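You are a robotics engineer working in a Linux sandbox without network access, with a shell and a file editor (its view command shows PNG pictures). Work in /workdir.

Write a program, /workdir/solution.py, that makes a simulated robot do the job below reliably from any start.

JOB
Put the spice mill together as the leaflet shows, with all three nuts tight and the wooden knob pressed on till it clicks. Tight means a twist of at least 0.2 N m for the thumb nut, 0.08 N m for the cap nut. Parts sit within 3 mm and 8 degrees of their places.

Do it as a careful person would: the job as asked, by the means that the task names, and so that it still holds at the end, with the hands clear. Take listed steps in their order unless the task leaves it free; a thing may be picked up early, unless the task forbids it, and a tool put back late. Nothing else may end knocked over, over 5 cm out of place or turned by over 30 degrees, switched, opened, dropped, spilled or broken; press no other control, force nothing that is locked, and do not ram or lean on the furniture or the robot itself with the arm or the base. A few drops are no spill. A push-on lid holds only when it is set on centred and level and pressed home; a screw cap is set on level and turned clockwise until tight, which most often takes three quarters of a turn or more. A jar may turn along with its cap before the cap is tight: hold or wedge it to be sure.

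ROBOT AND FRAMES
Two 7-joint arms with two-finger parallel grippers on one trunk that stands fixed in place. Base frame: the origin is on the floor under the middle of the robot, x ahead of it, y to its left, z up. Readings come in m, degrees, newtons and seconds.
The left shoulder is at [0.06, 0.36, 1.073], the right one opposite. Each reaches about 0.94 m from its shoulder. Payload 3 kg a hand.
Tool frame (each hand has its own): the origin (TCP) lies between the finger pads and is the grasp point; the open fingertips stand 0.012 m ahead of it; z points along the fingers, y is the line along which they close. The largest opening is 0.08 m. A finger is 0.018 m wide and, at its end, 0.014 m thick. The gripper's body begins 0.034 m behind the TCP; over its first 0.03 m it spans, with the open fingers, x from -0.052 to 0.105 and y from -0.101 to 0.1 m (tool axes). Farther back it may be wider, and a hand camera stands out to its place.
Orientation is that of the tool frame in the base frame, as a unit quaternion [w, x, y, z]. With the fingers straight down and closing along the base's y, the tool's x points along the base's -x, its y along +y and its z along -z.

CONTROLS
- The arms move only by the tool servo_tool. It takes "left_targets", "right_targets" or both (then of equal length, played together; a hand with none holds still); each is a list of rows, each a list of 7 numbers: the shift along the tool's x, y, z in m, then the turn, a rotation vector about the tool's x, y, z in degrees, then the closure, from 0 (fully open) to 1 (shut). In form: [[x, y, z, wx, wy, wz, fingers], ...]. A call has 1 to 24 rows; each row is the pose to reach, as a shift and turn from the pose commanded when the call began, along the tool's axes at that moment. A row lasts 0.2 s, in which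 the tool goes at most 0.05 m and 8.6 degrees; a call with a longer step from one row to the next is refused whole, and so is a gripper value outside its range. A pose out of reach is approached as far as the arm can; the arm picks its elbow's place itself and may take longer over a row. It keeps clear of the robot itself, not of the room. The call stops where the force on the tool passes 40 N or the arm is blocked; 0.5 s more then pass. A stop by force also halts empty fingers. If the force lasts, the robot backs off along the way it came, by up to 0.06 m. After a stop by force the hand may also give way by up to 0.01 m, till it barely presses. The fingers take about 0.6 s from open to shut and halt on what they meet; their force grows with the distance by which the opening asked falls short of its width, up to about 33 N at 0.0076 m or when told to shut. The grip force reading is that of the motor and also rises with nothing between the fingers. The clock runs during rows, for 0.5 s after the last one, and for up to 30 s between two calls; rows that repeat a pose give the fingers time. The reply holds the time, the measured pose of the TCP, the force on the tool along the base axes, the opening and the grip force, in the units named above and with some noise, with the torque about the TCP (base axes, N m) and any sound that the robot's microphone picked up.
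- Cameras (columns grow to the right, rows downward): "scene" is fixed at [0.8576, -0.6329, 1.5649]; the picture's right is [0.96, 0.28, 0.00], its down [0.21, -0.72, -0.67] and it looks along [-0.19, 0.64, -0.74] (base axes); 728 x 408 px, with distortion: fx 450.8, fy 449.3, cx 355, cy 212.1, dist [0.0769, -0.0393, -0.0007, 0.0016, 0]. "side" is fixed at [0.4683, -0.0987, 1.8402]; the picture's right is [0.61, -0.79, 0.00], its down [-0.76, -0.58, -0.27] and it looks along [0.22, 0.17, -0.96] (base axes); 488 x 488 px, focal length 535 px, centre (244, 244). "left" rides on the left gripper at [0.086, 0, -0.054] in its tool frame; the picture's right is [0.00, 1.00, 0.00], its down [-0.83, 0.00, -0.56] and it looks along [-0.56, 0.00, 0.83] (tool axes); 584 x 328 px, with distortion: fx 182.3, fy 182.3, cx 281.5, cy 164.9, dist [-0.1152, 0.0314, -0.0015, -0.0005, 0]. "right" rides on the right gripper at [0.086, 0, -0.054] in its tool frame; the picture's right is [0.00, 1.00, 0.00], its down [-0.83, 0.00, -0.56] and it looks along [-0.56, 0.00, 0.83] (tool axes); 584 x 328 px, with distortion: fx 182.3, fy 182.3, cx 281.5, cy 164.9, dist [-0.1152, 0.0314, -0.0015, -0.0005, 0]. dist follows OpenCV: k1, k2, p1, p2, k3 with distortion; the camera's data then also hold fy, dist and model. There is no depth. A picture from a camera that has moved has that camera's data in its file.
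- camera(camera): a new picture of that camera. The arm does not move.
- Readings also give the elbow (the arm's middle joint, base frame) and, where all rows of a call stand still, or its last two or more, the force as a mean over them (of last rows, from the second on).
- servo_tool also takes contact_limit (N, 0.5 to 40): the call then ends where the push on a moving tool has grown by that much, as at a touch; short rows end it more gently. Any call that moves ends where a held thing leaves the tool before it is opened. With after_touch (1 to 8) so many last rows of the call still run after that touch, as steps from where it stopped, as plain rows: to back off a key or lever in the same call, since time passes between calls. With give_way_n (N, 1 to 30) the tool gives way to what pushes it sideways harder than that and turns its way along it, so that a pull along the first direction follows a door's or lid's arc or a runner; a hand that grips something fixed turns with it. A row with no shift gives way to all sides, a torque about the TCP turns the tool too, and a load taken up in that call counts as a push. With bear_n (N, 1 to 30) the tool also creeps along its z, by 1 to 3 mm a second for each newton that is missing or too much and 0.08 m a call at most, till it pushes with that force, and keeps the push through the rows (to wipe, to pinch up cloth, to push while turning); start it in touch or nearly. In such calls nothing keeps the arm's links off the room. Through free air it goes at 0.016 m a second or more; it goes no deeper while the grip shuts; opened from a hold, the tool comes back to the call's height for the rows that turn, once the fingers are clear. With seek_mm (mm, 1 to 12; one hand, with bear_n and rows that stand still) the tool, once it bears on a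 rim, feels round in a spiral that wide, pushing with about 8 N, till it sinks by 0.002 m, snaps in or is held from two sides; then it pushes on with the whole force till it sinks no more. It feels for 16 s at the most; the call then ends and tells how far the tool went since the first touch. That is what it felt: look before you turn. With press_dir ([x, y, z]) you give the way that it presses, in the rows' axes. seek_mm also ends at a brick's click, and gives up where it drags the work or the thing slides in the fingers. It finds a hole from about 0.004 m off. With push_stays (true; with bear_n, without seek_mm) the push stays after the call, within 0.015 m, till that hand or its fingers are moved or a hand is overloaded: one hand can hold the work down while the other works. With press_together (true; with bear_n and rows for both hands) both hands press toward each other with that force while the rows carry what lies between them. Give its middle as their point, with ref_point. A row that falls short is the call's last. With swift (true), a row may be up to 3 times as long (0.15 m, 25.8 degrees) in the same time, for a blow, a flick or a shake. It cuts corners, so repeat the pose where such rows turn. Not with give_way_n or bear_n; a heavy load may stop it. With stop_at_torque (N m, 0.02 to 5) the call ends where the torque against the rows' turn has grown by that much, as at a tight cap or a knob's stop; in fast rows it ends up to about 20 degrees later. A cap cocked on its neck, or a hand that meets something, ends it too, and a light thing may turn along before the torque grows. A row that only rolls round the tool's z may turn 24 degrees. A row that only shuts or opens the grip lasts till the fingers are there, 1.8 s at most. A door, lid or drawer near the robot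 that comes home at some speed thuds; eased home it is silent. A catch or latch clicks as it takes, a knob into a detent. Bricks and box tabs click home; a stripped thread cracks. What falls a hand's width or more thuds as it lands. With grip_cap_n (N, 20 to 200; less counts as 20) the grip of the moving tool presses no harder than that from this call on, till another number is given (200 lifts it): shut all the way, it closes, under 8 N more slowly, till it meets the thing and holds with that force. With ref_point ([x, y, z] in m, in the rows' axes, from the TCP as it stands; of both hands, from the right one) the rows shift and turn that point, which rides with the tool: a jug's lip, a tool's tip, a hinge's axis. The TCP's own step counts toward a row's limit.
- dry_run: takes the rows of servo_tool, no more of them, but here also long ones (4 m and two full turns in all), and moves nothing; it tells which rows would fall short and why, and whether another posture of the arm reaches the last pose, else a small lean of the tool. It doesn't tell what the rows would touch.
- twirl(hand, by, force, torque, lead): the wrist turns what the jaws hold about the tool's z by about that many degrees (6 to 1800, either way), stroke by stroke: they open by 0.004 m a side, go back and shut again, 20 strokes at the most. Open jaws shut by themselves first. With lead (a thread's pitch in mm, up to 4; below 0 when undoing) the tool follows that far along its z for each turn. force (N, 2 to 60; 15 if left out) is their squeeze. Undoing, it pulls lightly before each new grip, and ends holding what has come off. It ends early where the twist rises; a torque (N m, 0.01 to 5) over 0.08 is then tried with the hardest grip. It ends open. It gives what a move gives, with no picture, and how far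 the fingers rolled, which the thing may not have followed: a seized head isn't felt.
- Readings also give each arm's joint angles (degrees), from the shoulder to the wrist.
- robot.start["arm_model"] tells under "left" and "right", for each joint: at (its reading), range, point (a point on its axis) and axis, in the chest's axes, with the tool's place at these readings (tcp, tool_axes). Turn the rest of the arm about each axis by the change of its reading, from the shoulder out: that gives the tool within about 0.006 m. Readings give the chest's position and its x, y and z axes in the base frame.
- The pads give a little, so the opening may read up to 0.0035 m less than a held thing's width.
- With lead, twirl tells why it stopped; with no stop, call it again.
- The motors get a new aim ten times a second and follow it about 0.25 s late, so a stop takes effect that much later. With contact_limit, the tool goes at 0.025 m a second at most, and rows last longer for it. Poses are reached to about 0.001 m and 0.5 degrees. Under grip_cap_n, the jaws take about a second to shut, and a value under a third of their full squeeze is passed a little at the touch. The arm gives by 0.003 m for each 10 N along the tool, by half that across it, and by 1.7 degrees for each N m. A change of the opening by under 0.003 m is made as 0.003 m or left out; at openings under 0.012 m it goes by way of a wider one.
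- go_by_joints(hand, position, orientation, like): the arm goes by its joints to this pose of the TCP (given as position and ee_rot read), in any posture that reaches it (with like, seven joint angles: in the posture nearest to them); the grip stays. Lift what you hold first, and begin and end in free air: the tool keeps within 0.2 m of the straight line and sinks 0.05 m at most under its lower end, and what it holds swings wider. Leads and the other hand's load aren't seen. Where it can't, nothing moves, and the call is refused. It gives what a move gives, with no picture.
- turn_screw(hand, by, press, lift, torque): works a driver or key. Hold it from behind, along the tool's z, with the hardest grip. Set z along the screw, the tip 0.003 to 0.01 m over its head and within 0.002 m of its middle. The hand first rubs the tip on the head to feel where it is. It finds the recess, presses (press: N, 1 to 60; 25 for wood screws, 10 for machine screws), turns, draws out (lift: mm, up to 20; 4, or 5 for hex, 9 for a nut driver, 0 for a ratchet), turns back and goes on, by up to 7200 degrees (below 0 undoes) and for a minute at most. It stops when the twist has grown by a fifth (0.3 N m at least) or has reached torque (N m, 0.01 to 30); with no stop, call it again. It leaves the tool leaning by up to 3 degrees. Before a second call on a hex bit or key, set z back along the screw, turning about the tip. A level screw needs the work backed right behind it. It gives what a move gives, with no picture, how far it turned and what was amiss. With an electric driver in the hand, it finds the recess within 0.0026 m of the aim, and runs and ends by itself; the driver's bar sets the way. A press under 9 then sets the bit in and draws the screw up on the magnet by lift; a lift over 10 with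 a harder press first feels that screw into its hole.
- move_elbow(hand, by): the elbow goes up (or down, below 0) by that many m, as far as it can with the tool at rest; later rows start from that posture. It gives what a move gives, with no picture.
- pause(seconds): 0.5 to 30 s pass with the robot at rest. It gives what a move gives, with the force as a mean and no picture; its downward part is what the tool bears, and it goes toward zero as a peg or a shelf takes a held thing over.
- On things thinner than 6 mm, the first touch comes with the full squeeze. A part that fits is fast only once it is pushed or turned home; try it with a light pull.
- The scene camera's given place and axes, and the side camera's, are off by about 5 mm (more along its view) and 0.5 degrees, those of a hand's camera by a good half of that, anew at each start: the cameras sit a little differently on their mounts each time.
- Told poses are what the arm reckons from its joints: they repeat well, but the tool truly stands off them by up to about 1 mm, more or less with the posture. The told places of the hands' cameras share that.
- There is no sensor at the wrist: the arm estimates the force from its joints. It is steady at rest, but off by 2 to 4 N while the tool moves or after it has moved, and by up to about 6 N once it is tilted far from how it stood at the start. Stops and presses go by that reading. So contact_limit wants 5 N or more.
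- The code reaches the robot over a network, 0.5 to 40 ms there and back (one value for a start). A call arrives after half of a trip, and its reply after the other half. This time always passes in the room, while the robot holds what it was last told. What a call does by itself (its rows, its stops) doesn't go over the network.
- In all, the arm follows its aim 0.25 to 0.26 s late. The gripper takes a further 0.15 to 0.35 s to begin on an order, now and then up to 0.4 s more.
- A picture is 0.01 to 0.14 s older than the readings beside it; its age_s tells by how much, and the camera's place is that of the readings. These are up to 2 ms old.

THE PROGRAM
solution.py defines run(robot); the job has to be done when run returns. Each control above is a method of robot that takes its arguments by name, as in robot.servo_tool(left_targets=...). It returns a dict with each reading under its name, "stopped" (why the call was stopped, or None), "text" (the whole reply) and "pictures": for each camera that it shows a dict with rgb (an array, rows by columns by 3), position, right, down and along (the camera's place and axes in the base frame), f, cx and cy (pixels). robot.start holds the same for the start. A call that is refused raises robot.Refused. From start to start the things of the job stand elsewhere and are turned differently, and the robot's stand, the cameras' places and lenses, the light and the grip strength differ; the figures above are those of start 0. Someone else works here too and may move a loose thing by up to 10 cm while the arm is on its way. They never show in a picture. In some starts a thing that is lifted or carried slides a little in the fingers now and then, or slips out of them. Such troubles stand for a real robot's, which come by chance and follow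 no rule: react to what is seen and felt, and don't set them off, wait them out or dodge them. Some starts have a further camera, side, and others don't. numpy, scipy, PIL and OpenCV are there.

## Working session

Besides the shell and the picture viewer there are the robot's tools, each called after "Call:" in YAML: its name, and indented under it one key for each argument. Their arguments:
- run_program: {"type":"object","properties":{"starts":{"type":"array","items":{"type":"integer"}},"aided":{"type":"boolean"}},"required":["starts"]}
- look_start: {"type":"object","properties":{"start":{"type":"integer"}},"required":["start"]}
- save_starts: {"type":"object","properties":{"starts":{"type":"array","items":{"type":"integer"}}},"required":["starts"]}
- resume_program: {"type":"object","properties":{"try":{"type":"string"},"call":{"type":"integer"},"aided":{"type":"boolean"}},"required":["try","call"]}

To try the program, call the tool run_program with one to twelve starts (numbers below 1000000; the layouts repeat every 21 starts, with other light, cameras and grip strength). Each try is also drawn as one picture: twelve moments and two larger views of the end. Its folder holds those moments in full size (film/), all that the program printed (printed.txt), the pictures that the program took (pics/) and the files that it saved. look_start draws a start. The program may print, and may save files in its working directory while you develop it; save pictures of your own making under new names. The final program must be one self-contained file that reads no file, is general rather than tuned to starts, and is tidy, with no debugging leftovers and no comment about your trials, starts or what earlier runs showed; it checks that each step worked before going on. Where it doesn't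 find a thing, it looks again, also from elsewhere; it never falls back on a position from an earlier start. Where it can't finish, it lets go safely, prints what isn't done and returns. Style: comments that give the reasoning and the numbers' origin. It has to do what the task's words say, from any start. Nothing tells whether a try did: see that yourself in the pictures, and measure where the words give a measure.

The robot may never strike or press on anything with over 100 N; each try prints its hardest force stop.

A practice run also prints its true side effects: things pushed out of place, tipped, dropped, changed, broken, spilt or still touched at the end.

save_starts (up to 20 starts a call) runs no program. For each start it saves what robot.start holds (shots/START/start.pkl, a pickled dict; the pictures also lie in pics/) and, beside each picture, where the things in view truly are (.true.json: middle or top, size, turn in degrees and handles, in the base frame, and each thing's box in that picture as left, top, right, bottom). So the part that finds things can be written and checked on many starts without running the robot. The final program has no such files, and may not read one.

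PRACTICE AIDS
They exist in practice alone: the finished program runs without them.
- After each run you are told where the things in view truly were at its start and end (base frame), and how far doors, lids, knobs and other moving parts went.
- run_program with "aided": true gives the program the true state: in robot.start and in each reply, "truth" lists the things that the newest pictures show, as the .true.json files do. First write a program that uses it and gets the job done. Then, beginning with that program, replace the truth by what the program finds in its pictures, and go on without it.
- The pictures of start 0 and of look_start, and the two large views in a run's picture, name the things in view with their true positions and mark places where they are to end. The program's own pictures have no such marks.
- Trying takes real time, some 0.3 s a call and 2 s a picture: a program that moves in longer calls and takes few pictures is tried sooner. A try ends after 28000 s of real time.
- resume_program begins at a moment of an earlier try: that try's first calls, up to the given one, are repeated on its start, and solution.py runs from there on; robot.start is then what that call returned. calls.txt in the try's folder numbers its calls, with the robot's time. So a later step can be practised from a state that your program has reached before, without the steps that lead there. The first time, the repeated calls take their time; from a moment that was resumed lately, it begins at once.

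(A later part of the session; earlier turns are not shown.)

```bash
cd /workdir && cat src/h_eyes.py; cat sim.py land.py
```

```text
def eye_pose(target, distance, toward, tilt):
    """The tool's pose that puts target in the middle of the hand camera's picture."""
    R = pointing(toward, tilt)
    return Pose(target - R @ (CAMERA.p + CAMERA.R[:, 2] * distance), R)


class Eyes(Bench):
    """Finding things with the hands' cameras."""

    # A thing that is there has a merit of 0.6 to 0.9, a chance likeness or a shadow one of 0.5 at most.
    FOUND = 0.52

    def __init__(self, robot):
        super().__init__(robot)
        self.calibrated, self.ground = False, None  # ground: where things have stood, so that there is table for sure
        self.setbacks = 0  # the failed attempts at the step in hand

    def view_from(self, arm, pose):
        """A picture from pose, or from as near it as reach and room allow."""
        cloud = self.cloud(arm.load)
        while stretch(arm.shoulder, pose) > 700 or self.clearance(arm, pose, cloud) < 15:
            pose = pose.shifted(-5 * heading(bearing(pose.p - arm.shoulder)) if stretch(arm.shoulder, pose) > 700 else Z * 5)
        self.travel(arm, pose)
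        return arm.look()

    def sweep(self, arm):
        """Six views of the arm's half of the table from 300 mm over it. Each setback shifts them, to see round what hid a thing."""
        aside = (0, 45, -45)[self.setbacks % 3]
        ys = [55 + arm.side * out + aside for out in (350, 205, 60)]
        arm.fingers(80)
        return [self.view_from(arm, Pose([x, y, 975], pointing(0, tilt))) for x, tilt, row in ((676, 20, ys), (780, 35, ys[::-1])) for y in row]

    def calibrate(self, arm, sweep):
        """Find how the arm's camera truly sits on its mount. Four views of the case with the wrist turned
        differently tell its shift; those of the sweep, which have the case off to one side, tell its roll."""
        case, out = self.case.pose, bearing(self.case.pose.p - arm.shoulder)
        views = [self.view_from(arm, eye_pose(case([0, 0, 100]), distance, out + twist * arm.side, tilt))
                 for twist, tilt, distance in ((0, 45, 200), (0, 20, 220), (90, 0, 210), (180, 0, 210))]
        for view in views:
            view.camera = view.told
        # Each view alone finds the case off by the camera's shift, turned as the camera was.
        seen = [fit([view], CASE, case, [*on_top(10), ("slide", Z, 10)])[0].p for view in views]
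        solution = np.linalg.lstsq(np.vstack([np.c_[np.eye(3, 2), -view.told.R] for view in views]), np.concatenate(seen - Z * TABLE), rcond=None)[0]
        mount, case, _ = fit_mount(views, Pose(solution[2:]), CASE, Pose([*solution[:2], TABLE], case.R), (2.5, 1.5, 1.0))
        arm.mount, case, quality = fit_mount(views + sweep, mount, CASE, case, (4, 2.5, 1.5, 1.0, 0.8))
        self.note("mount", arm, case, quality)
        if quality < 0.6:
            raise Mishap("the case was not seen well")
        self.move_case(case)
        return views

    def find_case(self, views):
        search = Search(views, self.case, [(part.shape, part.pose) for part in self.standing() if part.shape is LEAFLET or part.seated])
        merit, pose = search.judge(self.case.pose) if self.calibrated else (0, None)
        if merit < self.FOUND:
            merit, pose = search.best(self.case.rests[:1])
        self.note("found", self.case, merit, pose)
        if merit < 0.3:
            raise Mishap("the case was not found")
        # From above it looks the same both ways round; the drawer's slot is on the side that can be worked from.
        self.move_case(pose.turned(Z, 180 * (pose.R[0, 1] < 0)))

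    def examine(self, part, near):
        """Find out how part lies, from three close views of the place near."""
        arm = min(self.arms, key=lambda arm: flat(near - arm.shoulder) + 60 * (arm not in self.working))
        out, spot = bearing(near - arm.shoulder), np.array([*near[:2], TABLE])
        arm.fingers(80)
        # A long part needs more distance. Each setback turns the three stations round, and the hand's shadow with them.
        distance = 215 if part.props else 160 + 15 * (self.setbacks % 3)
        views = [self.view_from(arm, eye_pose(spot + heading(out + way + 35 * max(self.setbacks - 1, 0)) * distance / 3, distance, out, 38))
                 for way in (180, 75, -75)]
        merit, pose = Search(views, part, self.hiding(part)).best(part.rests + part.props, spot)
        self.note("examined", part, merit, pose, views)
        # In the hand's shadow the shaft is nearly as grey as the table.
        part.pose, part.astray = (pose, False) if merit > self.FOUND - 0.14 * (part.shape is SHAFT) else (None, True)

    def find(self, views, part):
        """Look for part all over the table. What may have fallen over, or is in doubt, gets a closer look."""
        search, examined = Search(views, part, self.hiding(part)), []
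        merit, pose = (0, None) if part.astray or part.shape is SHAFT else search.best(part.rests[:1])
        if merit > self.FOUND + 0.04:
            part.pose = pose
        else:
            # What is lost most likely lies between where it was taken and the mill.
            near = self.case.pose.p if part.taken_from is None else (self.case.pose.p + part.taken_from.p) / 2
            for merit, pose in sorted(search.ranked(part.rests + part.props[-1:]), key=lambda found: flat(found[1].p - near) / 2000 - found[0]):
                spot = pose(part.shape.middle)
                if part.pose is None and merit > 0.2 and len(examined) < 3 and all(flat(spot - other) > 40 for other in examined):
                    examined.append(spot)
                    self.examine(part, spot)
        self.note("found", part, merit, part.pose)

    def survey(self):
        """Look over the whole table, and take the place of everything that isn't mounted anew."""
        sweeps = {arm: self.sweep(arm) for arm in self.arms[::-1]}
        views = [view for sweep in sweeps.values() for view in sweep]
        self.note("survey", views)
        self.find_case(views)
        if not self.calibrated:
            ahead = [self.calibrate(arm, sweeps[arm])[0] for arm in self.arms]
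            self.parts["leaflet"].pose = find_leaflet(ahead + [view for sweep in sweeps.values() for view in sweep[3:]], [(CASE, self.case.pose)])
            self.calibrated = True
        for part in self.loose():
            if self.over_seat(part):
                self.inspect(self.working[0], part, 0.58)
        wanted = [part for part in self.parts.values() if part.material and part is not self.case and not part.seated]
        for part in wanted:
            if part.pose is not None and not self.over_seat(part):
                part.astray |= part.tipped
                merit, pose = Search(views, part, self.hiding(part)).judge(part.pose)
                self.note("found", part, merit, pose)
                part.pose = pose if merit > self.FOUND + 0.04 and not part.astray else None
        # What is astray comes last, when all else is accounted for.
        for part in sorted(wanted, key=lambda part: part.astray):
            if part.pose is None and part.shape is SHAFT and self.parts["holder"].pose is not None:
                standing = self.parts["holder"].pose.shifted(Z * 7)
                merit, pose = Search(views, part, self.hiding(part)).judge(standing)
                self.note("found", part, merit, pose)
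                part.pose, part.astray = (standing, False) if merit > 0.3 else (None, True)
            if part.pose is None:
                self.find(views, part)
            if part.pose is None and part.entry and part.taken_from:
                self.inspect(self.working[0], part, 0.58 if self.setbacks < 3 else 0.5)
        missing = [part.name for part in wanted if part.pose is None]
        if missing and self.setbacks < 3:
            raise Mishap(f"not found: {', '.join(missing)}")
        self.ground = self.ground or Delaunay(self.cloud(self.parts["leaflet"])[::20, :2])

    def confirm(self, arm, part, reach):
        """Look at part from where the hand is, and take its place from that picture."""
        view, middle, guesses, freedoms = arm.look(), part.pose(part.shape.middle), [part.pose], on_top(reach)
        if part.period > 90 or part.tipped or part.period == 60 and reach > 3:
            freedoms.append(("spin", Z, reach, middle))
        if reach > 3 and not part.tipped and part.shape is CONE:
            guesses = [part.pose.turned(Z, spin) for spin in (0, -15, 15, 30)]
        if reach > 3 and not part.tipped and part.shape is CRANK:  # from afar its two ends look alike
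            guesses.append(part.pose.turned(Z, 180, part.pose([41.5, 0, 0])))
        hiding = self.hiding(part, 130)
        pose, quality = fit_best(view, part.shape, guesses, freedoms, hiding)
        if reach > 3 and part.tipped:  # steps of like length also match when shifted by one
            pose, quality = max((pose, quality), fit([view], part.shape, part.pose, [*on_top(1.5), ("spin", Z, 4, middle)], hiding), key=lambda found: found[1])
        self.note("confirm", view, part, pose, quality)
        # Bright steel shows its edges poorly. A poor view is believed sooner where the part has just been seen or found anew.
        if quality < max(0.5 - 0.08 * (part.material in ("steel", "rod")) - 0.1 * (reach < 2) - 0.06 * self.setbacks, 0.3):
            part.astray = not part.seated and part.taken_from is not None
            raise Mishap(f"the {part.name} is not where it was")
        part.pose = pose

    def see_case(self, view, reach=3, hiding=()):
        """Take the case's place anew, as this view has it."""
        case, quality = fit([view], CASE, self.case.pose, on_top(reach, reach / 2), [*hiding, *self.hiding(self.case, 100)])
        self.note("case", case.p - self.case.pose.p, case.yaw - self.case.pose.yaw, quality)
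        if quality < 0.55:
            raise Mishap("the case is not where it was")
        self.move_case(case)
        return view

    def sight(self, arm):
        """Measure the held part and the case in one picture, so that the camera's own errors cancel."""
        part, view, tool = arm.load, arm.look(), arm.pose
        pads, guess = unit(tool.R[:, 1] * [1, 1, 0]), tool @ arm.held
        freedoms = [("slide", np.cross(pads, Z), 3), ("slide", pads, 1)] + [("spin", Z, 2)] * (part.shape in (CRANK, BRIDGE, DRAWER))
        if part.shape is CONE:
            # It tapers by 1 in 3, so the jaws' width tells how far it has slid down in them.
            guess = guess.shifted(Z * 3 * min(arm.width - arm.girth + 0.3, 0))
            pose, quality = fit_best(view, CONE, [guess.turned(Z, spin) for spin in (0, -15, 15, 30)], [*freedoms, ("spin", Z, 8)])
            self.note("sight", view, arm, pose, quality, pose, quality)
        else:
            pose, quality = fit([view], part.shape, guess, freedoms)
            # Its height shows only in its size, so a slide in the fingers is believed only where it fits clearly better.
            slid, slid_quality = fit([view], part.shape, guess.shifted(-Z * 3), [*freedoms, ("slide", Z, 6)])
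            self.note("sight", view, arm, pose, quality, slid, slid_quality)
            if slid.p[2] < pose.p[2] - 3 and slid_quality > quality + 0.12:
                pose, quality = slid, slid_quality
        if part.shape is SHAFT:  # only from so near does the small hexagon show how it is turned
            top, _ = fit_best(view, SHAFT_TOP, [pose.turned(Z, spin) for spin in range(-30, 30, 10)],
                              [("slide", np.cross(pads, Z), 1.5), ("slide", pads, 1), ("spin", Z, 5), ("slide", Z, 1.5)])
            self.note("shaft yaw", wrap(top.yaw - pose.yaw), _)
            pose = pose.turned(Z, top.yaw - pose.yaw)
        arm.held = tool.inverse() @ pose
        if quality < 0.3:
            raise Mishap(f"the {part.name} sits askew in the fingers")
        return self.see_case(view, 4, [(part.shape, pose)])

    def overlook(self, arm, height):
        """A view of the mill at that height, from 30 degrees off the vertical and clear of the fingers."""
        out = bearing(self.case.pose.p - arm.shoulder) + (25 + 15 * (self.setbacks % 2)) * arm.side
        return self.view_from(arm, eye_pose(self.case.pose([0, 0, max(height, 110)]) - heading(out) * 70, 170, out, 45))

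    def fit_crank(self, view, pose, reach, droop, freedom, hiding):
        """Fit the crank on the shaft, turned by up to reach from pose. Until the cap nut is down, its far end
        droops by up to 13 degrees. After a setback it may have been swung anywhere."""
        spins = range(0, 360, 10) if self.setbacks and reach > 10 else range(-(reach // 10) * 10, reach + 1, 10)
        guesses = [pose.turned(pose.R[:, 1], droop).turned(Z, spin) for spin in spins]
        return max((fit([view], CRANK, guess, [("spin", Z, 5), ("spin", guess.R[:, 1], droop + 1), freedom(guess)], hiding)
                    for guess in guesses), key=lambda found: found[1])

    def inspect(self, arm, part, least):
        """See how high part has come to rest over its seat; it counts as seated, as caught higher up, or as astray.
        A part that is there shows 0.65 to 0.95 of its edges, and what lies round an empty seat up to 0.55 of them."""
        view = self.see_case(self.overlook(arm, part.seat.p[2]))
        if part.shape is KNOB and self.parts["crank"].seated:
            self.see_crank(view, 20, [(KNOB, self.case.pose @ self.seat_of(part))])
        # A nut stays on the start of its thread until it is turned, and the knob on its catch until it is pressed.
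        seat = self.case.pose @ self.seat_of(part)
        rest = Pose.upright(seat.p + Z * {NUT: 6, CAP: 6, KNOB: 3}.get(part.shape, 0), (seat if part.pose is None else part.pose).yaw)
        hiding = [(other.shape, other.pose) for other in self.standing(part) if other.seated or other is self.case]
        if part.shape is CRANK:
            pose, quality = self.fit_crank(view, rest.shifted(Z * 6), 20, 7, lambda _: ("slide", Z, 8), hiding)
        else:
            freedoms = [("spin", Z, 30)] if part.shape is RING else on_top(1.5) if part.shape is KNOB else []
            pose, quality = fit([view], part.shape, rest, [("slide", Z, 3), *freedoms], hiding)
            raised, raised_quality = fit([view], part.shape, rest.shifted(Z * 6), [("slide", Z, 14), *freedoms], hiding)
            if raised_quality > quality + 0.08:
                pose, quality = raised, raised_quality
        high = pose.p[2] - rest.p[2]
        self.note("inspect", view, part, pose, high, quality)
        part.astray = quality < least or high < -7
        part.seated = not part.astray and high < (7 if part.shape is CRANK else 4.5)
        part.pose = None if part.astray else Pose.upright(rest.p + Z * high * (not part.seated), pose.yaw)

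    def turn_crank(self, pose):
        """Take a new pose of the mounted crank; the knob goes along."""
        self.parts["crank"].pose, knob = pose, self.parts["knob"]
        if knob.seated:
            knob.pose = self.case.pose @ self.seat_of(knob)

    def see_crank(self, view, reach, hiding=()):
        """Take the mounted crank's turn anew, and its slack on the shaft."""
        crank = self.parts["crank"]
        hiding = [*hiding, *((part.shape, part.pose) for part in self.standing(crank) if part.seated and part.pose.p[2] > crank.pose.p[2] + 5)]
        droop = 1 if self.parts["cap nut"].turned > 2000 else 6
        pose, quality = self.fit_crank(view, crank.pose, reach, droop, lambda guess: ("slide", heading(guess.yaw), 1), hiding)
        self.note("confirm", view, crank, pose, quality)
        if quality < 0.5:
            raise Mishap("the crank is not where it was")
        self.turn_crank(Pose.upright(pose.p, pose.yaw))
# offline kinematic sim: real planning and sequencing, perfect-ish perception
import sys,types,glob,time,pickle,traceback,os
os.environ['OMP_NUM_THREADS']='1'; os.environ['OPENBLAS_NUM_THREADS']='1'
exec(open('lib.py').read())
LAY=pickle.load(open('layouts.pkl','rb')); LF=pickle.load(open('leaflets.pkl','rb'))
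START=pickle.load(open('shots/0/start.pkl','rb')); START={k:v for k,v in START.items() if k!='pictures'}
PARTS=make_parts()
def show(P): return f"({P.p[0]:.0f},{P.p[1]:.0f}) y{P.yaw:.0f}"+(f" lean{P.lean:.0f}" if P.lean>5 else '')
def foot(n,P): return P(PARTS[n].shape.skin[::3])[:,:2]
def gapto(W,n,P):
    oth=np.vstack([foot(m,Q) for m,Q in W.items() if m!=n and m!='shaft'])
    return cKDTree(oth).query(foot(n,P))[0].min()
def layout(s,rng):
    if s<21:
        L=LAY[s]; W={n:Pose.upright([v[0],v[1],TABLE],v[2]) for n,v in L.items()}
        W.setdefault('holder',W['shaft']); W['leaflet']=Pose(*LF.get(s,LF[6]))
    else:
        W={'leaflet':Pose(*LF[rng.choice(list(LF))])}
        for n in ['case','shaft','drawer','hopper','bridge','crank','ring','cone','bush','spacer','thumb nut','second thumb nut','cap nut','knob']:
            a=np.array([LAY[k][n] for k in LAY]); m='holder' if n=='shaft' else n
            for k in range(3000):
                v=rng.uniform(a.min(0),a.max(0)); P=Pose.upright([v[0],v[1],TABLE],v[2])
                if n=='case' and gapto(W,m,P)>8 or gapto(W,m,P)>22-k/200: break
            W[m]=P
    W['shaft']=W['holder'].shifted(Z*7); return W
class Refused(Exception): pass
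class Robot:
    Refused=Refused
    def __init__(self,W,log):
        self.start=START; self.W=W; self.log=log; self.P={}; self.w={'left':80,'right':80}; self.att={}; self.t=0; self.hits=set()
        for n in self.w:
            w,x,y,z=START[n+'_ee_rot']; self.P[n]=Pose(np.array(START[n+'_position'])*1000,Rotation.from_quat([x,y,z,w]).as_matrix())
    def reply(self,**k):
        r={'stopped':None,'t':self.t,'heard':'snap',**k}
        for n,P in self.P.items():
            x,y,z,w=Rotation.from_matrix(P.R).as_quat()
            r.update({n+'_position':P.p/1000,n+'_ee_rot':[w,x,y,z],n+'_gripper_width':self.w[n]/1000,n+'_joint angles':[0,20,0,90,0,50,0]})
        return r
    def servo_tool(self,left_targets=None,right_targets=None,**o):
        n='left' if left_targets else 'right'; rows=left_targets or right_targets; P0=self.P[n]; sh=np.array([60,360*(1 if n=='left' else -1),1073.])
        self.t+=0.5+0.2*len(rows)
        for r in rows:
            P=P0@Pose(np.array(r[:3])*1000,Rotation.from_rotvec(r[3:6],degrees=True).as_matrix())
            if stretch(sh,P)>722: self.log.append(f'<short {traceback.extract_stack()[-7].name}>'); return self.reply(**{'out of reach':1})
            self.P[n]=P
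        if n in self.att:
            m,H=self.att[n]; new=self.P[n]@H
            if m=='case': self.move_case(new)
            else: self.W[m]=new
        want=80*(1-rows[-1][6])
        if n in self.att and want>self.w[n]+1: self.drop(self.att.pop(n)[0]); self.w[n]=want
        elif n not in self.att:
            self.w[n]=want
            fn=[f.name for f in traceback.extract_stack()]
            if want<1 and 'fingers' in fn and ('pick' in fn or fn[-4]=='draw_case' or fn[-4]=='aim'):
                m=self.job.target if 'pick' in fn else 'case' if fn[-4]=='draw_case' else 'crank'
                self.att[n]=(m,self.P[n].inverse()@self.W[m]); self.w[n]=self.job.tw if 'pick' in fn else 30 if m=='case' else 5
        if 'rake' in [f.name for f in traceback.extract_stack()][-9:] and o.get('contact_limit') and self.P[n].p[2]<TABLE+25:
            B=self.W['bridge']; out=B.R[:,1]*np.sign(B.R[0,1]); over=(self.P[n].p-B.p)@out-18
            if -200<over<0: self.W['bridge']=B.shifted(out*over)
        return self.reply()
    def move_case(self,new):
        new=Pose.upright([*new.p[:2],TABLE],new.yaw); self.W['case']=new
    def drop(self,m):
        P=self.W[m]; part=PARTS[m]
        if m=='case': return
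        if P(part.shape.points)[:,2].min()<TABLE+12 and not (m in('shaft','drawer') and P.p[2]>TABLE+5 and P.lean<5):
            best=max(((rest,k) for rest in part.rests for k in range(0,360,part.period)),key=lambda o:max((o[0].R[2]@turn(Z,o[1])*s)@P.R[2] for s in (1,-1)[:1+part.reversible]))[0]
            yaw=P.yaw if best.lean<5 else bearing(P.R[:,2])-bearing(best.R[:,2]) if best.lean<175 else 0
            self.W[m]=Pose.upright([*P(part.shape.middle)[:2],TABLE],yaw)@best
    def dry_run(self,**k): return {}
    def pause(self,seconds): return self.reply()
    def go_by_joints(self,hand,position,orientation,like=None):
        w,x,y,z=orientation; self.P[hand]=Pose(np.array(position)*1000,Rotation.from_quat([x,y,z,w]).as_matrix()); return self.reply()
    def twirl(self,hand,by,**k): return self.reply(**{'fingers rolled':2300,'stopped':'torque asked'})
class Sim(Job):
    def noisy(self,n,s=0.6,a=1.0):
        P=self.robot.W[n]; return P.shifted([*self.rng.normal(0,s,2),0]).turned(Z,self.rng.normal(0,a)*(PARTS[n].period>10))
    def note(self,what,*x):
        L=self.robot.log
        if what=='plan' and x[1] is None and self.verbose: L.append(f'[no plan {x[0].name} {show(x[0].pose)}]')
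        if what=='plan' and x[1] is not None and x[1].cost>11: L.append(f'[{x[0].name} cost {x[1].cost:.0f}]')
        if what=='mishap':
            L.append(f'!{x[0]}')
            if not isinstance(x[0],Mishap): L.append(traceback.format_exc())
            elif self.setbacks>=2 or self.verbose>1: pickle.dump({n:(P.p,P.R) for n,P in self.robot.W.items()},open(f'tmp/fail_{self.tag}.pkl','wb')); raise KeyboardInterrupt
        if what=='way': L.append(f'(way {x[0].name} {x[1]} {x[2]} c{x[3]:.0f}/{x[4]:.0f})')
        if what=='draw': L.append(f'(draw {flat(x[1]):.0f})')
    def survey(self):
        for n,p in self.parts.items():
            if not p.seated: p.pose=self.noisy(n,0.6,15 if n=='cone' else 1) if n!='leaflet' else self.robot.W[n]; p.astray=False
        self.ground=self.ground or self.find_ground()
    def find_ground(self): return Delaunay(self.cloud(self.parts["leaflet"])[::20, :2])
    def examine(self,part,near): part.pose=self.noisy(part.name); part.astray=False
    def confirm(self,arm,part,reach):
        if part.seated: return
        if flat(self.robot.W[part.name].p-part.pose.p)>max(reach,3)+6: raise Mishap(f'{part.name} moved')
        part.pose=self.noisy(part.name,0.3,0.3)
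    def see_case(self,view,reach=3,hiding=()): self.move_case(self.noisy('case',0.2,0.1))
    def see_crank(self,*a): self.turn_crank(Pose.upright(self.parts['crank'].pose.p,self.robot.W['crank'].yaw))
    def sight(self,arm): pass
    def gauge(self,*a): pass
    def inspect(self,arm,part,least):
        self.overlook(arm,part.seat.p[2]); part.pose=Pose.upright((self.case.pose@self.seat_of(part)).p,part.pose.yaw); part.seated=True; self.robot.W[part.name]=part.pose
    def set_aside(self,part,*a,**k):
        b=part.pose; r=Job.set_aside(self,part,*a,**k); self.robot.log.append(f'({part.name}>{show(part.pose) if r else None})'); return r
    def pick(self,part,plan):
        self.target,self.tw=part.name,plan.width; W=self.robot.W; rng=self.rng
        if part.name in self.shove:
            self.shove.remove(part.name); n='holder' if part.name=='shaft' else part.name
            for _ in range(200):
                P=W[n].shifted(heading(rng.uniform(0,360))*rng.uniform(30,100)).turned(Z,rng.normal(0,3))
                f=foot(n,P)
                if gapto(W,n,P)>10 and f[:,0].min()>560 and -410<f[:,1].min() and f[:,1].max()<540 and max(stretch(a.shoulder,Pose(P.p,pointing(0,35))) for a in self.arms)>0:
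                    self.robot.log.append(f'<{n} {show(W[n])} shoved {show(P)}>'); W[n]=P
                    if n=='holder': W['shaft']=P.shifted(Z*7)
                    break
        return Job.pick(self,part,plan)
Arm.look=lambda s:None
def one(s,seed,shoves,verbose=0,W=None):
    rng=np.random.default_rng([s,seed]); log=[]; W=W or layout(s,rng); rb=Robot(W,log); job=Sim(rb); rb.job=job; job.rng=rng; job.verbose=verbose; job.tag=f'{s}_{seed}'
    job.shove=list(rng.choice([n for n in PARTS if PARTS[n].holds],shoves,replace=False)); t0=time.time(); ok='FAIL'
    try:
        for st in job.steps():
            if not job.attempt(*st[1:]): break
        else: ok='ok'
    except KeyboardInterrupt: ok=f'FAIL at {st[0]}'
    return f"{s}/{seed} {ok} {time.time()-t0:.0f}s "+' '.join(log)
_p=print
def print(*a,**k): pass
if __name__=='__main__':
    seed,shoves=int(sys.argv[1]),int(sys.argv[2])
    for s in sys.argv[3:]: _p(one(int(s),seed,shoves,int(os.environ.get('V',0))),flush=True)
# land.py SEED N [parts]: random landings, planner only
exec(open('sim.py').read().split("if __name__")[0])
ORDER=['drawer','shaft','cone','ring','hopper','bridge','bush','thumb nut','second thumb nut','spacer','crank','cap nut','knob']
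def setup(k,seed,names):
    rng=np.random.default_rng([k,seed]); log=[]; lay=int(rng.integers(21)); W=layout(lay,rng); rb=Robot(W,log); job=Sim(rb); rb.job=job; job.rng=rng; job.verbose=0; job.tag=f'L{k}_{seed}'; job.shove=[]
    name=str(rng.choice(names)); job.attempt(job.draw_case)
    for n in ORDER[:ORDER.index(name)]:
        p=job.parts[n]; p.pose=W[n]=job.case.pose@p.seat; p.seated=True
    part=job.parts[name]; part.taken_from=P0=W[name]
    rest=part.rests[0] if len(part.rests)==1 or rng.random()<0.4 else part.rests[rng.integers(1,len(part.rests))]
    rolls=part.period==10 and 30<rest.lean<150 or name=='cone' and 30<rest.lean<150
    for _ in range(500):
        a=P0(part.shape.middle); a=a+(W['case'].p-a)*rng.uniform(0,0.8)*(rng.random()<0.25); a[2]=TABLE
        kick=np.array([*rng.normal(0,50 if rolls else 28,2),0]); yaw=rng.uniform(0,360) if rest.lean>1 else P0.yaw+rng.normal(0,25)
        rr=rest@Pose(R=turn(Z,0)); P=None
        for s in np.linspace(0,1,int(flat(kick)/3)+2):
            Q=Pose.upright(a+kick*s,yaw)@rr
            if gapto(W,name,Q)>2.5: P=Q
            elif P is not None: break
        if P is not None:
            f=foot(name,P)
            if f[:,0].min()>552 and -375<f[:,1].min() and f[:,1].max()<515 and not Delaunay(foot('case',W['case'])).find_simplex(f.mean(0))>=0 and not Delaunay(foot('leaflet',W['leaflet'])).find_simplex(f.mean(0))>=0: break
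    W[name]=P; job.survey(); log.clear(); return job,part,lay
def trial(k,seed,names):
    job,part,lay=setup(k,seed,names); W=job.robot.W; name=part.name; P=W[name]; t0=time.time(); ok='FAIL'
    m=P(part.shape.middle); c=W['case'].inverse()(m)
    try:
        if job.attempt(job.slide_in if name=='drawer' else job.mount,part): ok='ok'
    except KeyboardInterrupt: pass
    return f"{ok} {k}/{seed} L{lay} {name} lean {P.lean:.0f} at ({m[0]:.0f},{m[1]:.0f}) case ({c[0]:.0f},{c[1]:.0f}) {time.time()-t0:.0f}s "+' '.join(job.robot.log)
if __name__=='__main__':
    seed=int(sys.argv[1]); names=[n.replace('_',' ') for n in sys.argv[3:]] or ORDER
    for k in (range(int(sys.argv[2])) if ',' not in sys.argv[2] else eval(sys.argv[2])): _p(trial(k,seed,names),flush=True)
```

```bash
cd /workdir && cat y6.py; cat y5.py; cat y1.py; cat dv.py | head -80; grep -h FAIL o1.txt o2.txt | cut -c1-260
```

```text
def run(robot):
    AIDED[0]=True; job=Job(robot); job.survey()
    def drag(name,point,by,tilt,toward,depth,arm):
        part=job.parts[name]; R=pointing(toward,tilt); touch=Pose(part.pose(point)-R@[-9,0,12],R)
        arm.fingers(0); job.travel(arm,touch.shifted(Z*25))
        arm.move(touch.shifted(-Z*depth),step=3,contact_limit=25); print(name,'pressed',state(arm),(arm.pose.p-touch.p).round(1))
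        a=tell(job,name,cams=(arm.name,'scene'))
        arm.move(touch.shifted(-Z*depth+by),step=4,contact_limit=25); print('  dragged',by,state(arm))
        arm.move(arm.pose.shifted(Z*40)); tell(job,name,cams=(arm.name,'scene'))
    L,R=job.arms
    drag('bridge',[0,0,10],-X*40,45,0,3,R)
    drag('cap nut',[0,0,21],-X*30,35,0,2.5,R)
    drag('crank',[35,0,8.3],-Y*30,35,0,3,R)
    drag('spacer',[0,0,12],Y*20-X*20,35,0,2.5,R)
    drag('ring',[0,0,21.3],X*20,25,0,3,L)
    drag('hopper',[0,0,41.7]-job.parts['hopper'].pose.R.T@X*0+job.parts['hopper'].pose.R.T@Y*-39.5,-X*30,45,0,3,L)
    job.finish(); builtins.print(open('log.txt').read().split('found cone')[-1][:3000])

import os
START=int(os.getcwd().split('start')[-1]) if 'start' in os.getcwd() else -1
RNG=np.random.default_rng(START); DROP=set()
class GiveUp(BaseException): pass
_pick=Hands.pick
def pick(self,part,plan):
    ok=_pick(self,part,plan)
    if ok and part.name in DROP and not self.over_seat.__func__(self,type('P',(),dict(entry=part.entry,pose=plan.arm.pose@plan.arm.held,shape=part.shape,seat=part.seat))):
        DROP.discard(part.name); arm=plan.arm
        up=arm.pose.shifted(Z*(RNG.uniform(40,150)+(40 if part.name=='shaft' else 0)))
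        while stretch(arm.shoulder,up)>690: up=up.shifted(-5*heading(bearing(up.p-arm.shoulder)))
        up=up.shifted((np.clip(up.p,[650,-300,0],[850,400,2000])-up.p))
        arm.move(arm.pose.shifted(Z*(up.p[2]-arm.pose.p[2]))); cloud=self.cloud(part)
        while self.clearance(arm,up,cloud)<20 and up.p[2]<1050: up=up.shifted(Z*10)
        self.go(arm,up)
        for _ in range(40):
            tilt=180-up.lean; spin=RNG.choice([-1,1])*RNG.uniform(25,70); end=up.turned(up.R[:,1],spin)
            step=heading(RNG.uniform(0,360))*RNG.uniform(3,14)
            if strain(arm,end)<8 and min(self.clearance(arm,end.shifted(step*k),cloud) for k in (0,2,5))>15: break
        else: end=up; step=step*0
        arm.move(end); arm.closure=0.0
        arm.play([end.shifted(step*k) for k in range(1,6)]); arm.fingers(0)
        print('DROPPED',part.name,'from',end.p.round(),round(spin)); raise Mishap('forced drop')
    return ok
Hands.pick=pick
_survey=Eyes.survey
def survey(self):
    if self.setbacks>LIMIT: raise GiveUp()
    _survey(self)
Eyes.survey=survey; LIMIT=3
def try_fetch(job,part):
    plan=job.fetch(part,(job.case.pose@job.seat_of(part)).shifted(Z*part.short))
    job.set_down(plan.arm,part.taken_from); part.pose=Pose.upright(part.pose.p,part.pose.yaw)
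def run(robot):
    AIDED[0]='truth' in robot.start; job=Job(robot); out=[]
    job.attempt(job.draw_case)
    others=[n for n,p in job.parts.items() if p.holds and n not in('shaft','drawer')]
    for name in (['drawer'] if RNG.random()<0.4 else [])+['shaft']+list(RNG.choice(others,NDROP,replace=False)):
        part=job.parts[name]; DROP.add(name); t0=max(a.reply['t'] for a in job.arms); print('=====',name)
        try:
            if name=='shaft': ok=job.attempt(job.mount,part)
            elif name=='drawer': ok=job.attempt(job.slide_in,part) and job.attempt(job.push_home,part)
            else: ok=job.attempt(lambda:try_fetch(job,part))
        except GiveUp: ok=False
        except Exception: print(traceback.format_exc()); ok=False
        out.append(f"{name}:{'ok' if ok else 'FAIL'}{job.setbacks}"); print('RESULT',out[-1]); DROP.clear()
        if not ok:
            job.setbacks=0; job.finish()
            if part.pose is None: part.seated=True
            else: part.astray=False; part.seated=True
    job.finish(); builtins.print(' '.join(out))
NDROP=4

main=run
import os
START=int(os.getcwd().split('start')[-1]) if 'start' in os.getcwd() else -1
def run(robot):
    AIDED[0]='truth' in robot.start
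    print('cwd',os.getcwd())
    try: main(robot)
    except Exception: print(traceback.format_exc())
    builtins.print(open('log.txt').read().splitlines()[-1][:300], '| mishaps', open('log.txt').read().count('MISHAP'))

# ---------- dev harness ----------
import json, pickle, time, traceback
NAMES={'mill case':('case',(0,0,0)),'spice drawer':('drawer',(0,-28,0)),'mill shaft':('shaft',(0,0,0)),'cone burr':('cone',(0,0,0)),'ring burr':('ring',(0,0,0)),
 'brass hopper':('hopper',(0,0,0)),'iron bridge':('bridge',(0,0,0)),'bronze bush':('bush',(0,0,0)),'spacer ring':('spacer',(0,0,0)),'crank arm':('crank',(-42,0,0)),
 'thumb nut':('thumb nut',(0,0,0)),'cap nut':('cap nut',(0,0,0)),'wooden knob':('knob',(0,0,0)),'shaft holder':('holder',(0,0,0)),'mill leaflet':('leaflet',(0,0,0))}
ORDER=['drawer','shaft','cone','ring','hopper','bridge','bush','thumb nut','second thumb nut','spacer','crank','cap nut','knob']
def truth(*rs):
    T={}; seen=set()
    for r in rs:
      for t in r.get('truth') or []:
        k=(t['name'],tuple(t['centre']))
        if t['name'] in NAMES and k not in seen:
            seen.add(k); n,off=NAMES[t['name']]
            P=Pose.upright([t['centre'][0]*1000,t['centre'][1]*1000,t['foot_top_z'][0]*1000],t['yaw'])@Pose(off); P.tilt=t['tilt']; P.top=t['foot_top_z'][1]*1000; P.raw=t
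            T['second '+n if n in T and n=='thumb nut' else n]=P
    return T
def show(P): return f"{P.p.round(1)} yaw {P.yaw:.1f} lean {P.lean:.1f}"
def keep(v,name):
    pickle.dump({k:(dict(p=x.p,R=x.R) if isinstance(x,Pose) else x) for k,x in v.__dict__.items() if k not in('smooth','cache','tones')}|{'rgb':v.rgb.astype(np.uint8)},open(name+'.pkl','wb'))
def loadv(name):
    d=pickle.load(open(name if name.endswith('.pkl') else name+'.pkl','rb')); v=View.__new__(View)
    for k,x in d.items(): setattr(v,k,Pose(x['p'],x['R']) if isinstance(x,dict) else x)
    v.rgb=v.rgb.astype(np.float32); v.smooth=cv2.GaussianBlur(v.rgb,(0,0),0.6); return v
def overlay(v,items,name,s=3):
    im=cv2.resize(v.rgb.astype(np.uint8),None,fx=s,fy=s,interpolation=cv2.INTER_CUBIC)
    for sh,pose in items:
        t=Trace(v,sh,pose,3,[i for i in items if i[0] is not sh])
        if len(t.points)==0: continue
        f,w=t.peaks(1.0)
        for (a,b),k in zip((t.pixels+0.5)*s-0.5,w*(abs(f)<1)): cv2.circle(im,(int(round(a)),int(round(b))),1,(0,255,0) if k>0.2 else (255,0,255),-1)
    cv2.imwrite(name+'.png',im[...,::-1])
Arm.squeeze=property(lambda a:a.read("grasp_force")); Arm.force=property(lambda a:np.array(a.reply.get(f"{a.name}_mean force",a.read("wrist_force"))))
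def state(a):
    r=a.reply; stop=(r['stopped'] or '').split(':',1)[-1][:50]
    extra={k:v for k,v in r.items() if not k.startswith(('left_','right_','chest','stop')) and k not in('t','text','pictures','truth','arm_model') and 'allow a turn' not in k}
    return f"t={r['t']:.0f} p={a.pose.p.round(1)} F={a.force.round(1)} Mz={a.read('moment')[2]:.2f} w={a.width:.1f} g={a.squeeze} {stop} {extra or ''}"
COUNT=[0]; TRUE={}
def err(job,p,pose):
    G=min((TRUE[k] for k in TRUE if k.endswith(p.name.replace('second ',''))),key=lambda G:flat(G.p-pose.p),default=None)
    return '' if G is None else f"[err {flat(G.p-pose.p):.1f} {wrap(pose.yaw-G.yaw,p.period) if p.period>10 else 0:.0f}d tilt {G.tilt}]"
def err2(p,pose):
    c=pose((p.shape.low+p.shape.high)/2); G=min((TRUE[k] for k in TRUE if k.endswith(p.name.replace('second ',''))),key=lambda G:flat(G.p-c),default=None)
    return '' if G is None else f"[err {(c-np.array(G.raw['centre'])*1000).round(1)} tilt {G.tilt}]"
def note(self,what,*x):
    COUNT[0]+=1; n=COUNT[0]
    if what=='plan':
        p,q=x; print(f"plan {p.name} at {show(p.pose)}:",q and f"{q.arm.name} cost {q.cost:.1f} tilt {180-(p.pose@q.grip).lean:.0f}->{180-(q.goal@q.grip).lean:.0f} wind {q.arm.winding(p.pose@q.grip):.0f}->{q.arm.winding(q.goal@q.grip):.0f} goal {show(q.goal)} t={max(a.reply['t'] for a in self.arms):.0f}")
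    elif what=='confirm':
        v,p,pose,q=x; print(f"  #{n} confirm {p.name} moved {(pose.p-p.pose.p)[:2].round(1)} {wrap(pose.yaw-p.pose.yaw):.1f} lean {pose.lean:.0f} q {q:.2f}"); v.meta=(p.name,pose.p,pose.R,p.pose.p,p.pose.R); keep(v,f"v{n:03d}_confirm_{p.name}")
    elif what=='sight':
        v,a,pose,q,slid,sq=x; p0=a.pose@a.held; print(f"  #{n} sight {a.load.name} moved {(pose.p-p0.p).round(1)} {wrap(pose.yaw-p0.yaw):.1f} q {q:.2f} | slid {(slid.p-p0.p).round(1)} q {sq:.2f} w={a.width:.1f}")
        v.meta=(a.load.name,p0.p,p0.R,self.case.pose.p,self.case.pose.R); keep(v,f"v{n:03d}_sight_{a.load.name}")
    elif what=='mount':
        a,case,q=x; print('mount',a.name,a.mount.p.round(2),Rotation.from_matrix(a.mount.R).as_rotvec(degrees=True).round(2),show(case),round(q,2))
    elif what=='survey':
        for i,v in enumerate(x[0]): keep(v,f"v{n:03d}_sv{i}")
        TRUE.clear(); TRUE.update(alltruth(self.robot,'left','scene','side')); print(f"#{n} survey t={max(a.reply['t'] for a in self.arms):.0f} cpu={time.process_time():.0f}",{k:(*P.p.round().astype(int).tolist(),P.tilt) for k,P in TRUE.items() if P.tilt>5 and k!='leaflet'})
        pickle.dump({k:(P.p,P.R,P.raw) for k,P in TRUE.items()},open(f"v{n:03d}_truth.pkl",'wb'))
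    elif what=='found':
        p,m,pose=x; print(f"  found {p.name} {m:.2f}",pose and show(pose)+err(self,p,pose))
    elif what=='examined':
        p,m,pose,V=x; TRUE.update(alltruth(self.robot,self.working[0].name)); print(f"  #{n} examined {p.name} {m:.2f}",pose and show(pose)+err2(p,pose))
        for i,v in enumerate(V): v.meta=(p.name,*((pose.p,pose.R) if pose else ())); keep(v,f"v{n:03d}_ex{i}")
    elif what=='inspect':
        v,p,pose,high,q=x; print(f"  #{n} inspect {p.name} high {high:.1f} lean {pose.lean:.0f} q {q:.2f}"); v.meta=(p.name,pose.p,pose.R); keep(v,f"v{n:03d}_inspect_{p.name}")
    elif what=='mishap':
        print('MISHAP',repr(x[0]),[state(a) for a in self.working]); 
        if not isinstance(x[0],(Mishap,self.robot.Refused)): print(traceback.format_exc())
        for a in self.working:
            keep(a.look(),f"v{n:03d}_mishap_{a.name}")
            if a.load: tell(self,a.load.name,cams=(a.name,'scene','side'))
    elif what=='done':
        print('DONE',x[0][0],f"t={max(a.reply['t'] for a in self.arms):.0f}")
        if AIDED[0]: tell(self,x[0][2].name if len(x[0])>2 else 'case',*(('shaft','cone') if 'crank' in x[0][0] and 'turn' in x[0][0] else ()),cams=('scene',))
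        hook(self,x[0])
    else:
        print(' ',what,*[state(i) if isinstance(i,Arm) else i.name if isinstance(i,Part) else show(i) if isinstance(i,Pose) else np.round(i,2) if isinstance(i,(float,np.ndarray)) else i for i in x])
Bench.note=note; AIDED=[False]
def hook(job,step): pass
FAIL 1/1 L10 hopper lean 74 at (905,320) case (-214,207) 1s (hopper>None) !the hopper could not be taken (hopper>None) !the hopper could not be taken (hopper>None) !the hopper could not be taken
FAIL 6/1 L1 thumb nut lean 90 at (726,-103) case (178,-29) 13s [thumb nut cost 32] (thumb nut>(681,-110) y-0 lean90) [thumb nut cost 17] <short follow> <short follow> !the right arm fell short [thumb nut cost 17] <short follow> <short follow> !the right arm fe
FAIL 10/1 L19 shaft lean 92 at (885,218) case (-45,176) 1s (shaft>None) !the shaft could not be taken (shaft>None) !the shaft could not be taken (shaft>None) !the shaft could not be taken
FAIL 20/1 L3 bridge lean 90 at (880,-139) case (166,186) 2s (bridge>None) (way bridge left 60 cinf/inf) !the bridge is out of reach (bridge>None) (way bridge left 60 cinf/inf) !the bridge is out of reach (bridge>None) (way bridge left 60 cinf/inf) !the bridge 
FAIL 32/1 L14 cap nut lean 0 at (959,-204) case (237,239) 0s (cap nut>None) !the cap nut could not be taken (cap nut>None) !the cap nut could not be taken (cap nut>None) !the cap nut could not be taken
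FAIL 33/1 L4 drawer lean 90 at (660,229) case (-188,-50) 12s (crank>(651,-70) y-77) (drawer>None) !the drawer could not be taken (drawer>None) !the drawer could not be taken (drawer>None) !the drawer could not be taken
FAIL 36/1 L1 second thumb nut lean 90 at (945,-282) case (345,200) 2s (second thumb nut>None) !the second thumb nut could not be taken (second thumb nut>None) !the second thumb nut could not be taken (second thumb nut>None) !the second thumb nut could not be t
FAIL 49/1 L1 bridge lean 90 at (861,-174) case (242,109) 8s (bridge>None) (way bridge left 60 cinf/inf) !the bridge is out of reach (bridge>None) (way bridge left 60 cinf/inf) !the bridge is out of reach (bridge>None) (way bridge left 60 cinf/inf) !the bridge 
FAIL 52/1 L20 shaft lean 92 at (870,169) case (-102,80) 1s (shaft>None) !the shaft could not be taken (shaft>None) !the shaft could not be taken (shaft>None) !the shaft could not be taken
FAIL 75/1 L18 drawer lean 90 at (661,175) case (-73,-130) 3s (drawer>None) !the drawer could not be taken (drawer>None) !the drawer could not be taken (drawer>None) !the drawer could not be taken
FAIL 78/1 L0 hopper lean 74 at (961,399) case (-346,127) 0s (hopper>None) !the hopper could not be taken (hopper>None) !the hopper could not be taken (hopper>None) !the hopper could not be taken
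FAIL 80/1 L8 bridge lean 90 at (794,-165) case (230,76) 8s (bridge>None) (way bridge left 60 cinf/inf) !the bridge is out of reach (bridge>None) (way bridge left 60 cinf/inf) !the bridge is out of reach (bridge>None) (way bridge left 60 cinf/inf) !the bridge i
FAIL 81/1 L8 crank lean 170 at (606,-128) case (219,-116) 3s (crank>None) !the crank could not be taken (crank>None) !the crank could not be taken (crank>None) !the crank could not be taken
FAIL 82/1 L20 bush lean 90 at (659,-135) case (234,-76) 18s [bush cost 35] (bush>(678,-95) y-0 lean90) [bush cost 15] <short follow> <short follow> !the right arm fell short <short <genexpr>> <short <genexpr>> <short <genexpr>> [bush cost 15] <short follow> <s
FAIL 1/2 L13 bridge lean 90 at (857,-124) case (132,156) 6s (bridge>None) (way bridge left 60 cinf/inf) !the bridge is out of reach (bridge>None) (way bridge left 60 cinf/inf) !the bridge is out of reach (bridge>None) (way bridge left 60 cinf/inf) !the bridge 
FAIL 4/2 L6 thumb nut lean 0 at (747,-2) case (91,-30) 138s (thumb nut>None) !the thumb nut could not be taken (thumb nut>None) !the thumb nut could not be taken (thumb nut>None) !the thumb nut could not be taken
FAIL 7/2 L5 ring lean 90 at (736,332) case (-243,121) 7s [ring cost 12] <short follow> <short follow> !the left arm fell short [ring cost 11] <short follow> <short follow> !the left arm fell short [ring cost 12] <short follow> <short follow> !the left arm fell
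FAIL 8/2 L0 bridge lean 90 at (845,-91) case (157,116) 11s (bridge>None) (way bridge left 60 cinf/inf) !the bridge is out of reach (bridge>None) (way bridge left 60 cinf/inf) !the bridge is out of reach (bridge>None) (way bridge left 60 cinf/inf) !the bridge i
FAIL 12/2 L14 bridge lean 90 at (872,-152) case (191,149) 0s (bridge>None) (way bridge left 60 cinf/inf) !the bridge is out of reach (bridge>None) (way bridge left 60 cinf/inf) !the bridge is out of reach (bridge>None) (way bridge left 60 cinf/inf) !the bridge
```

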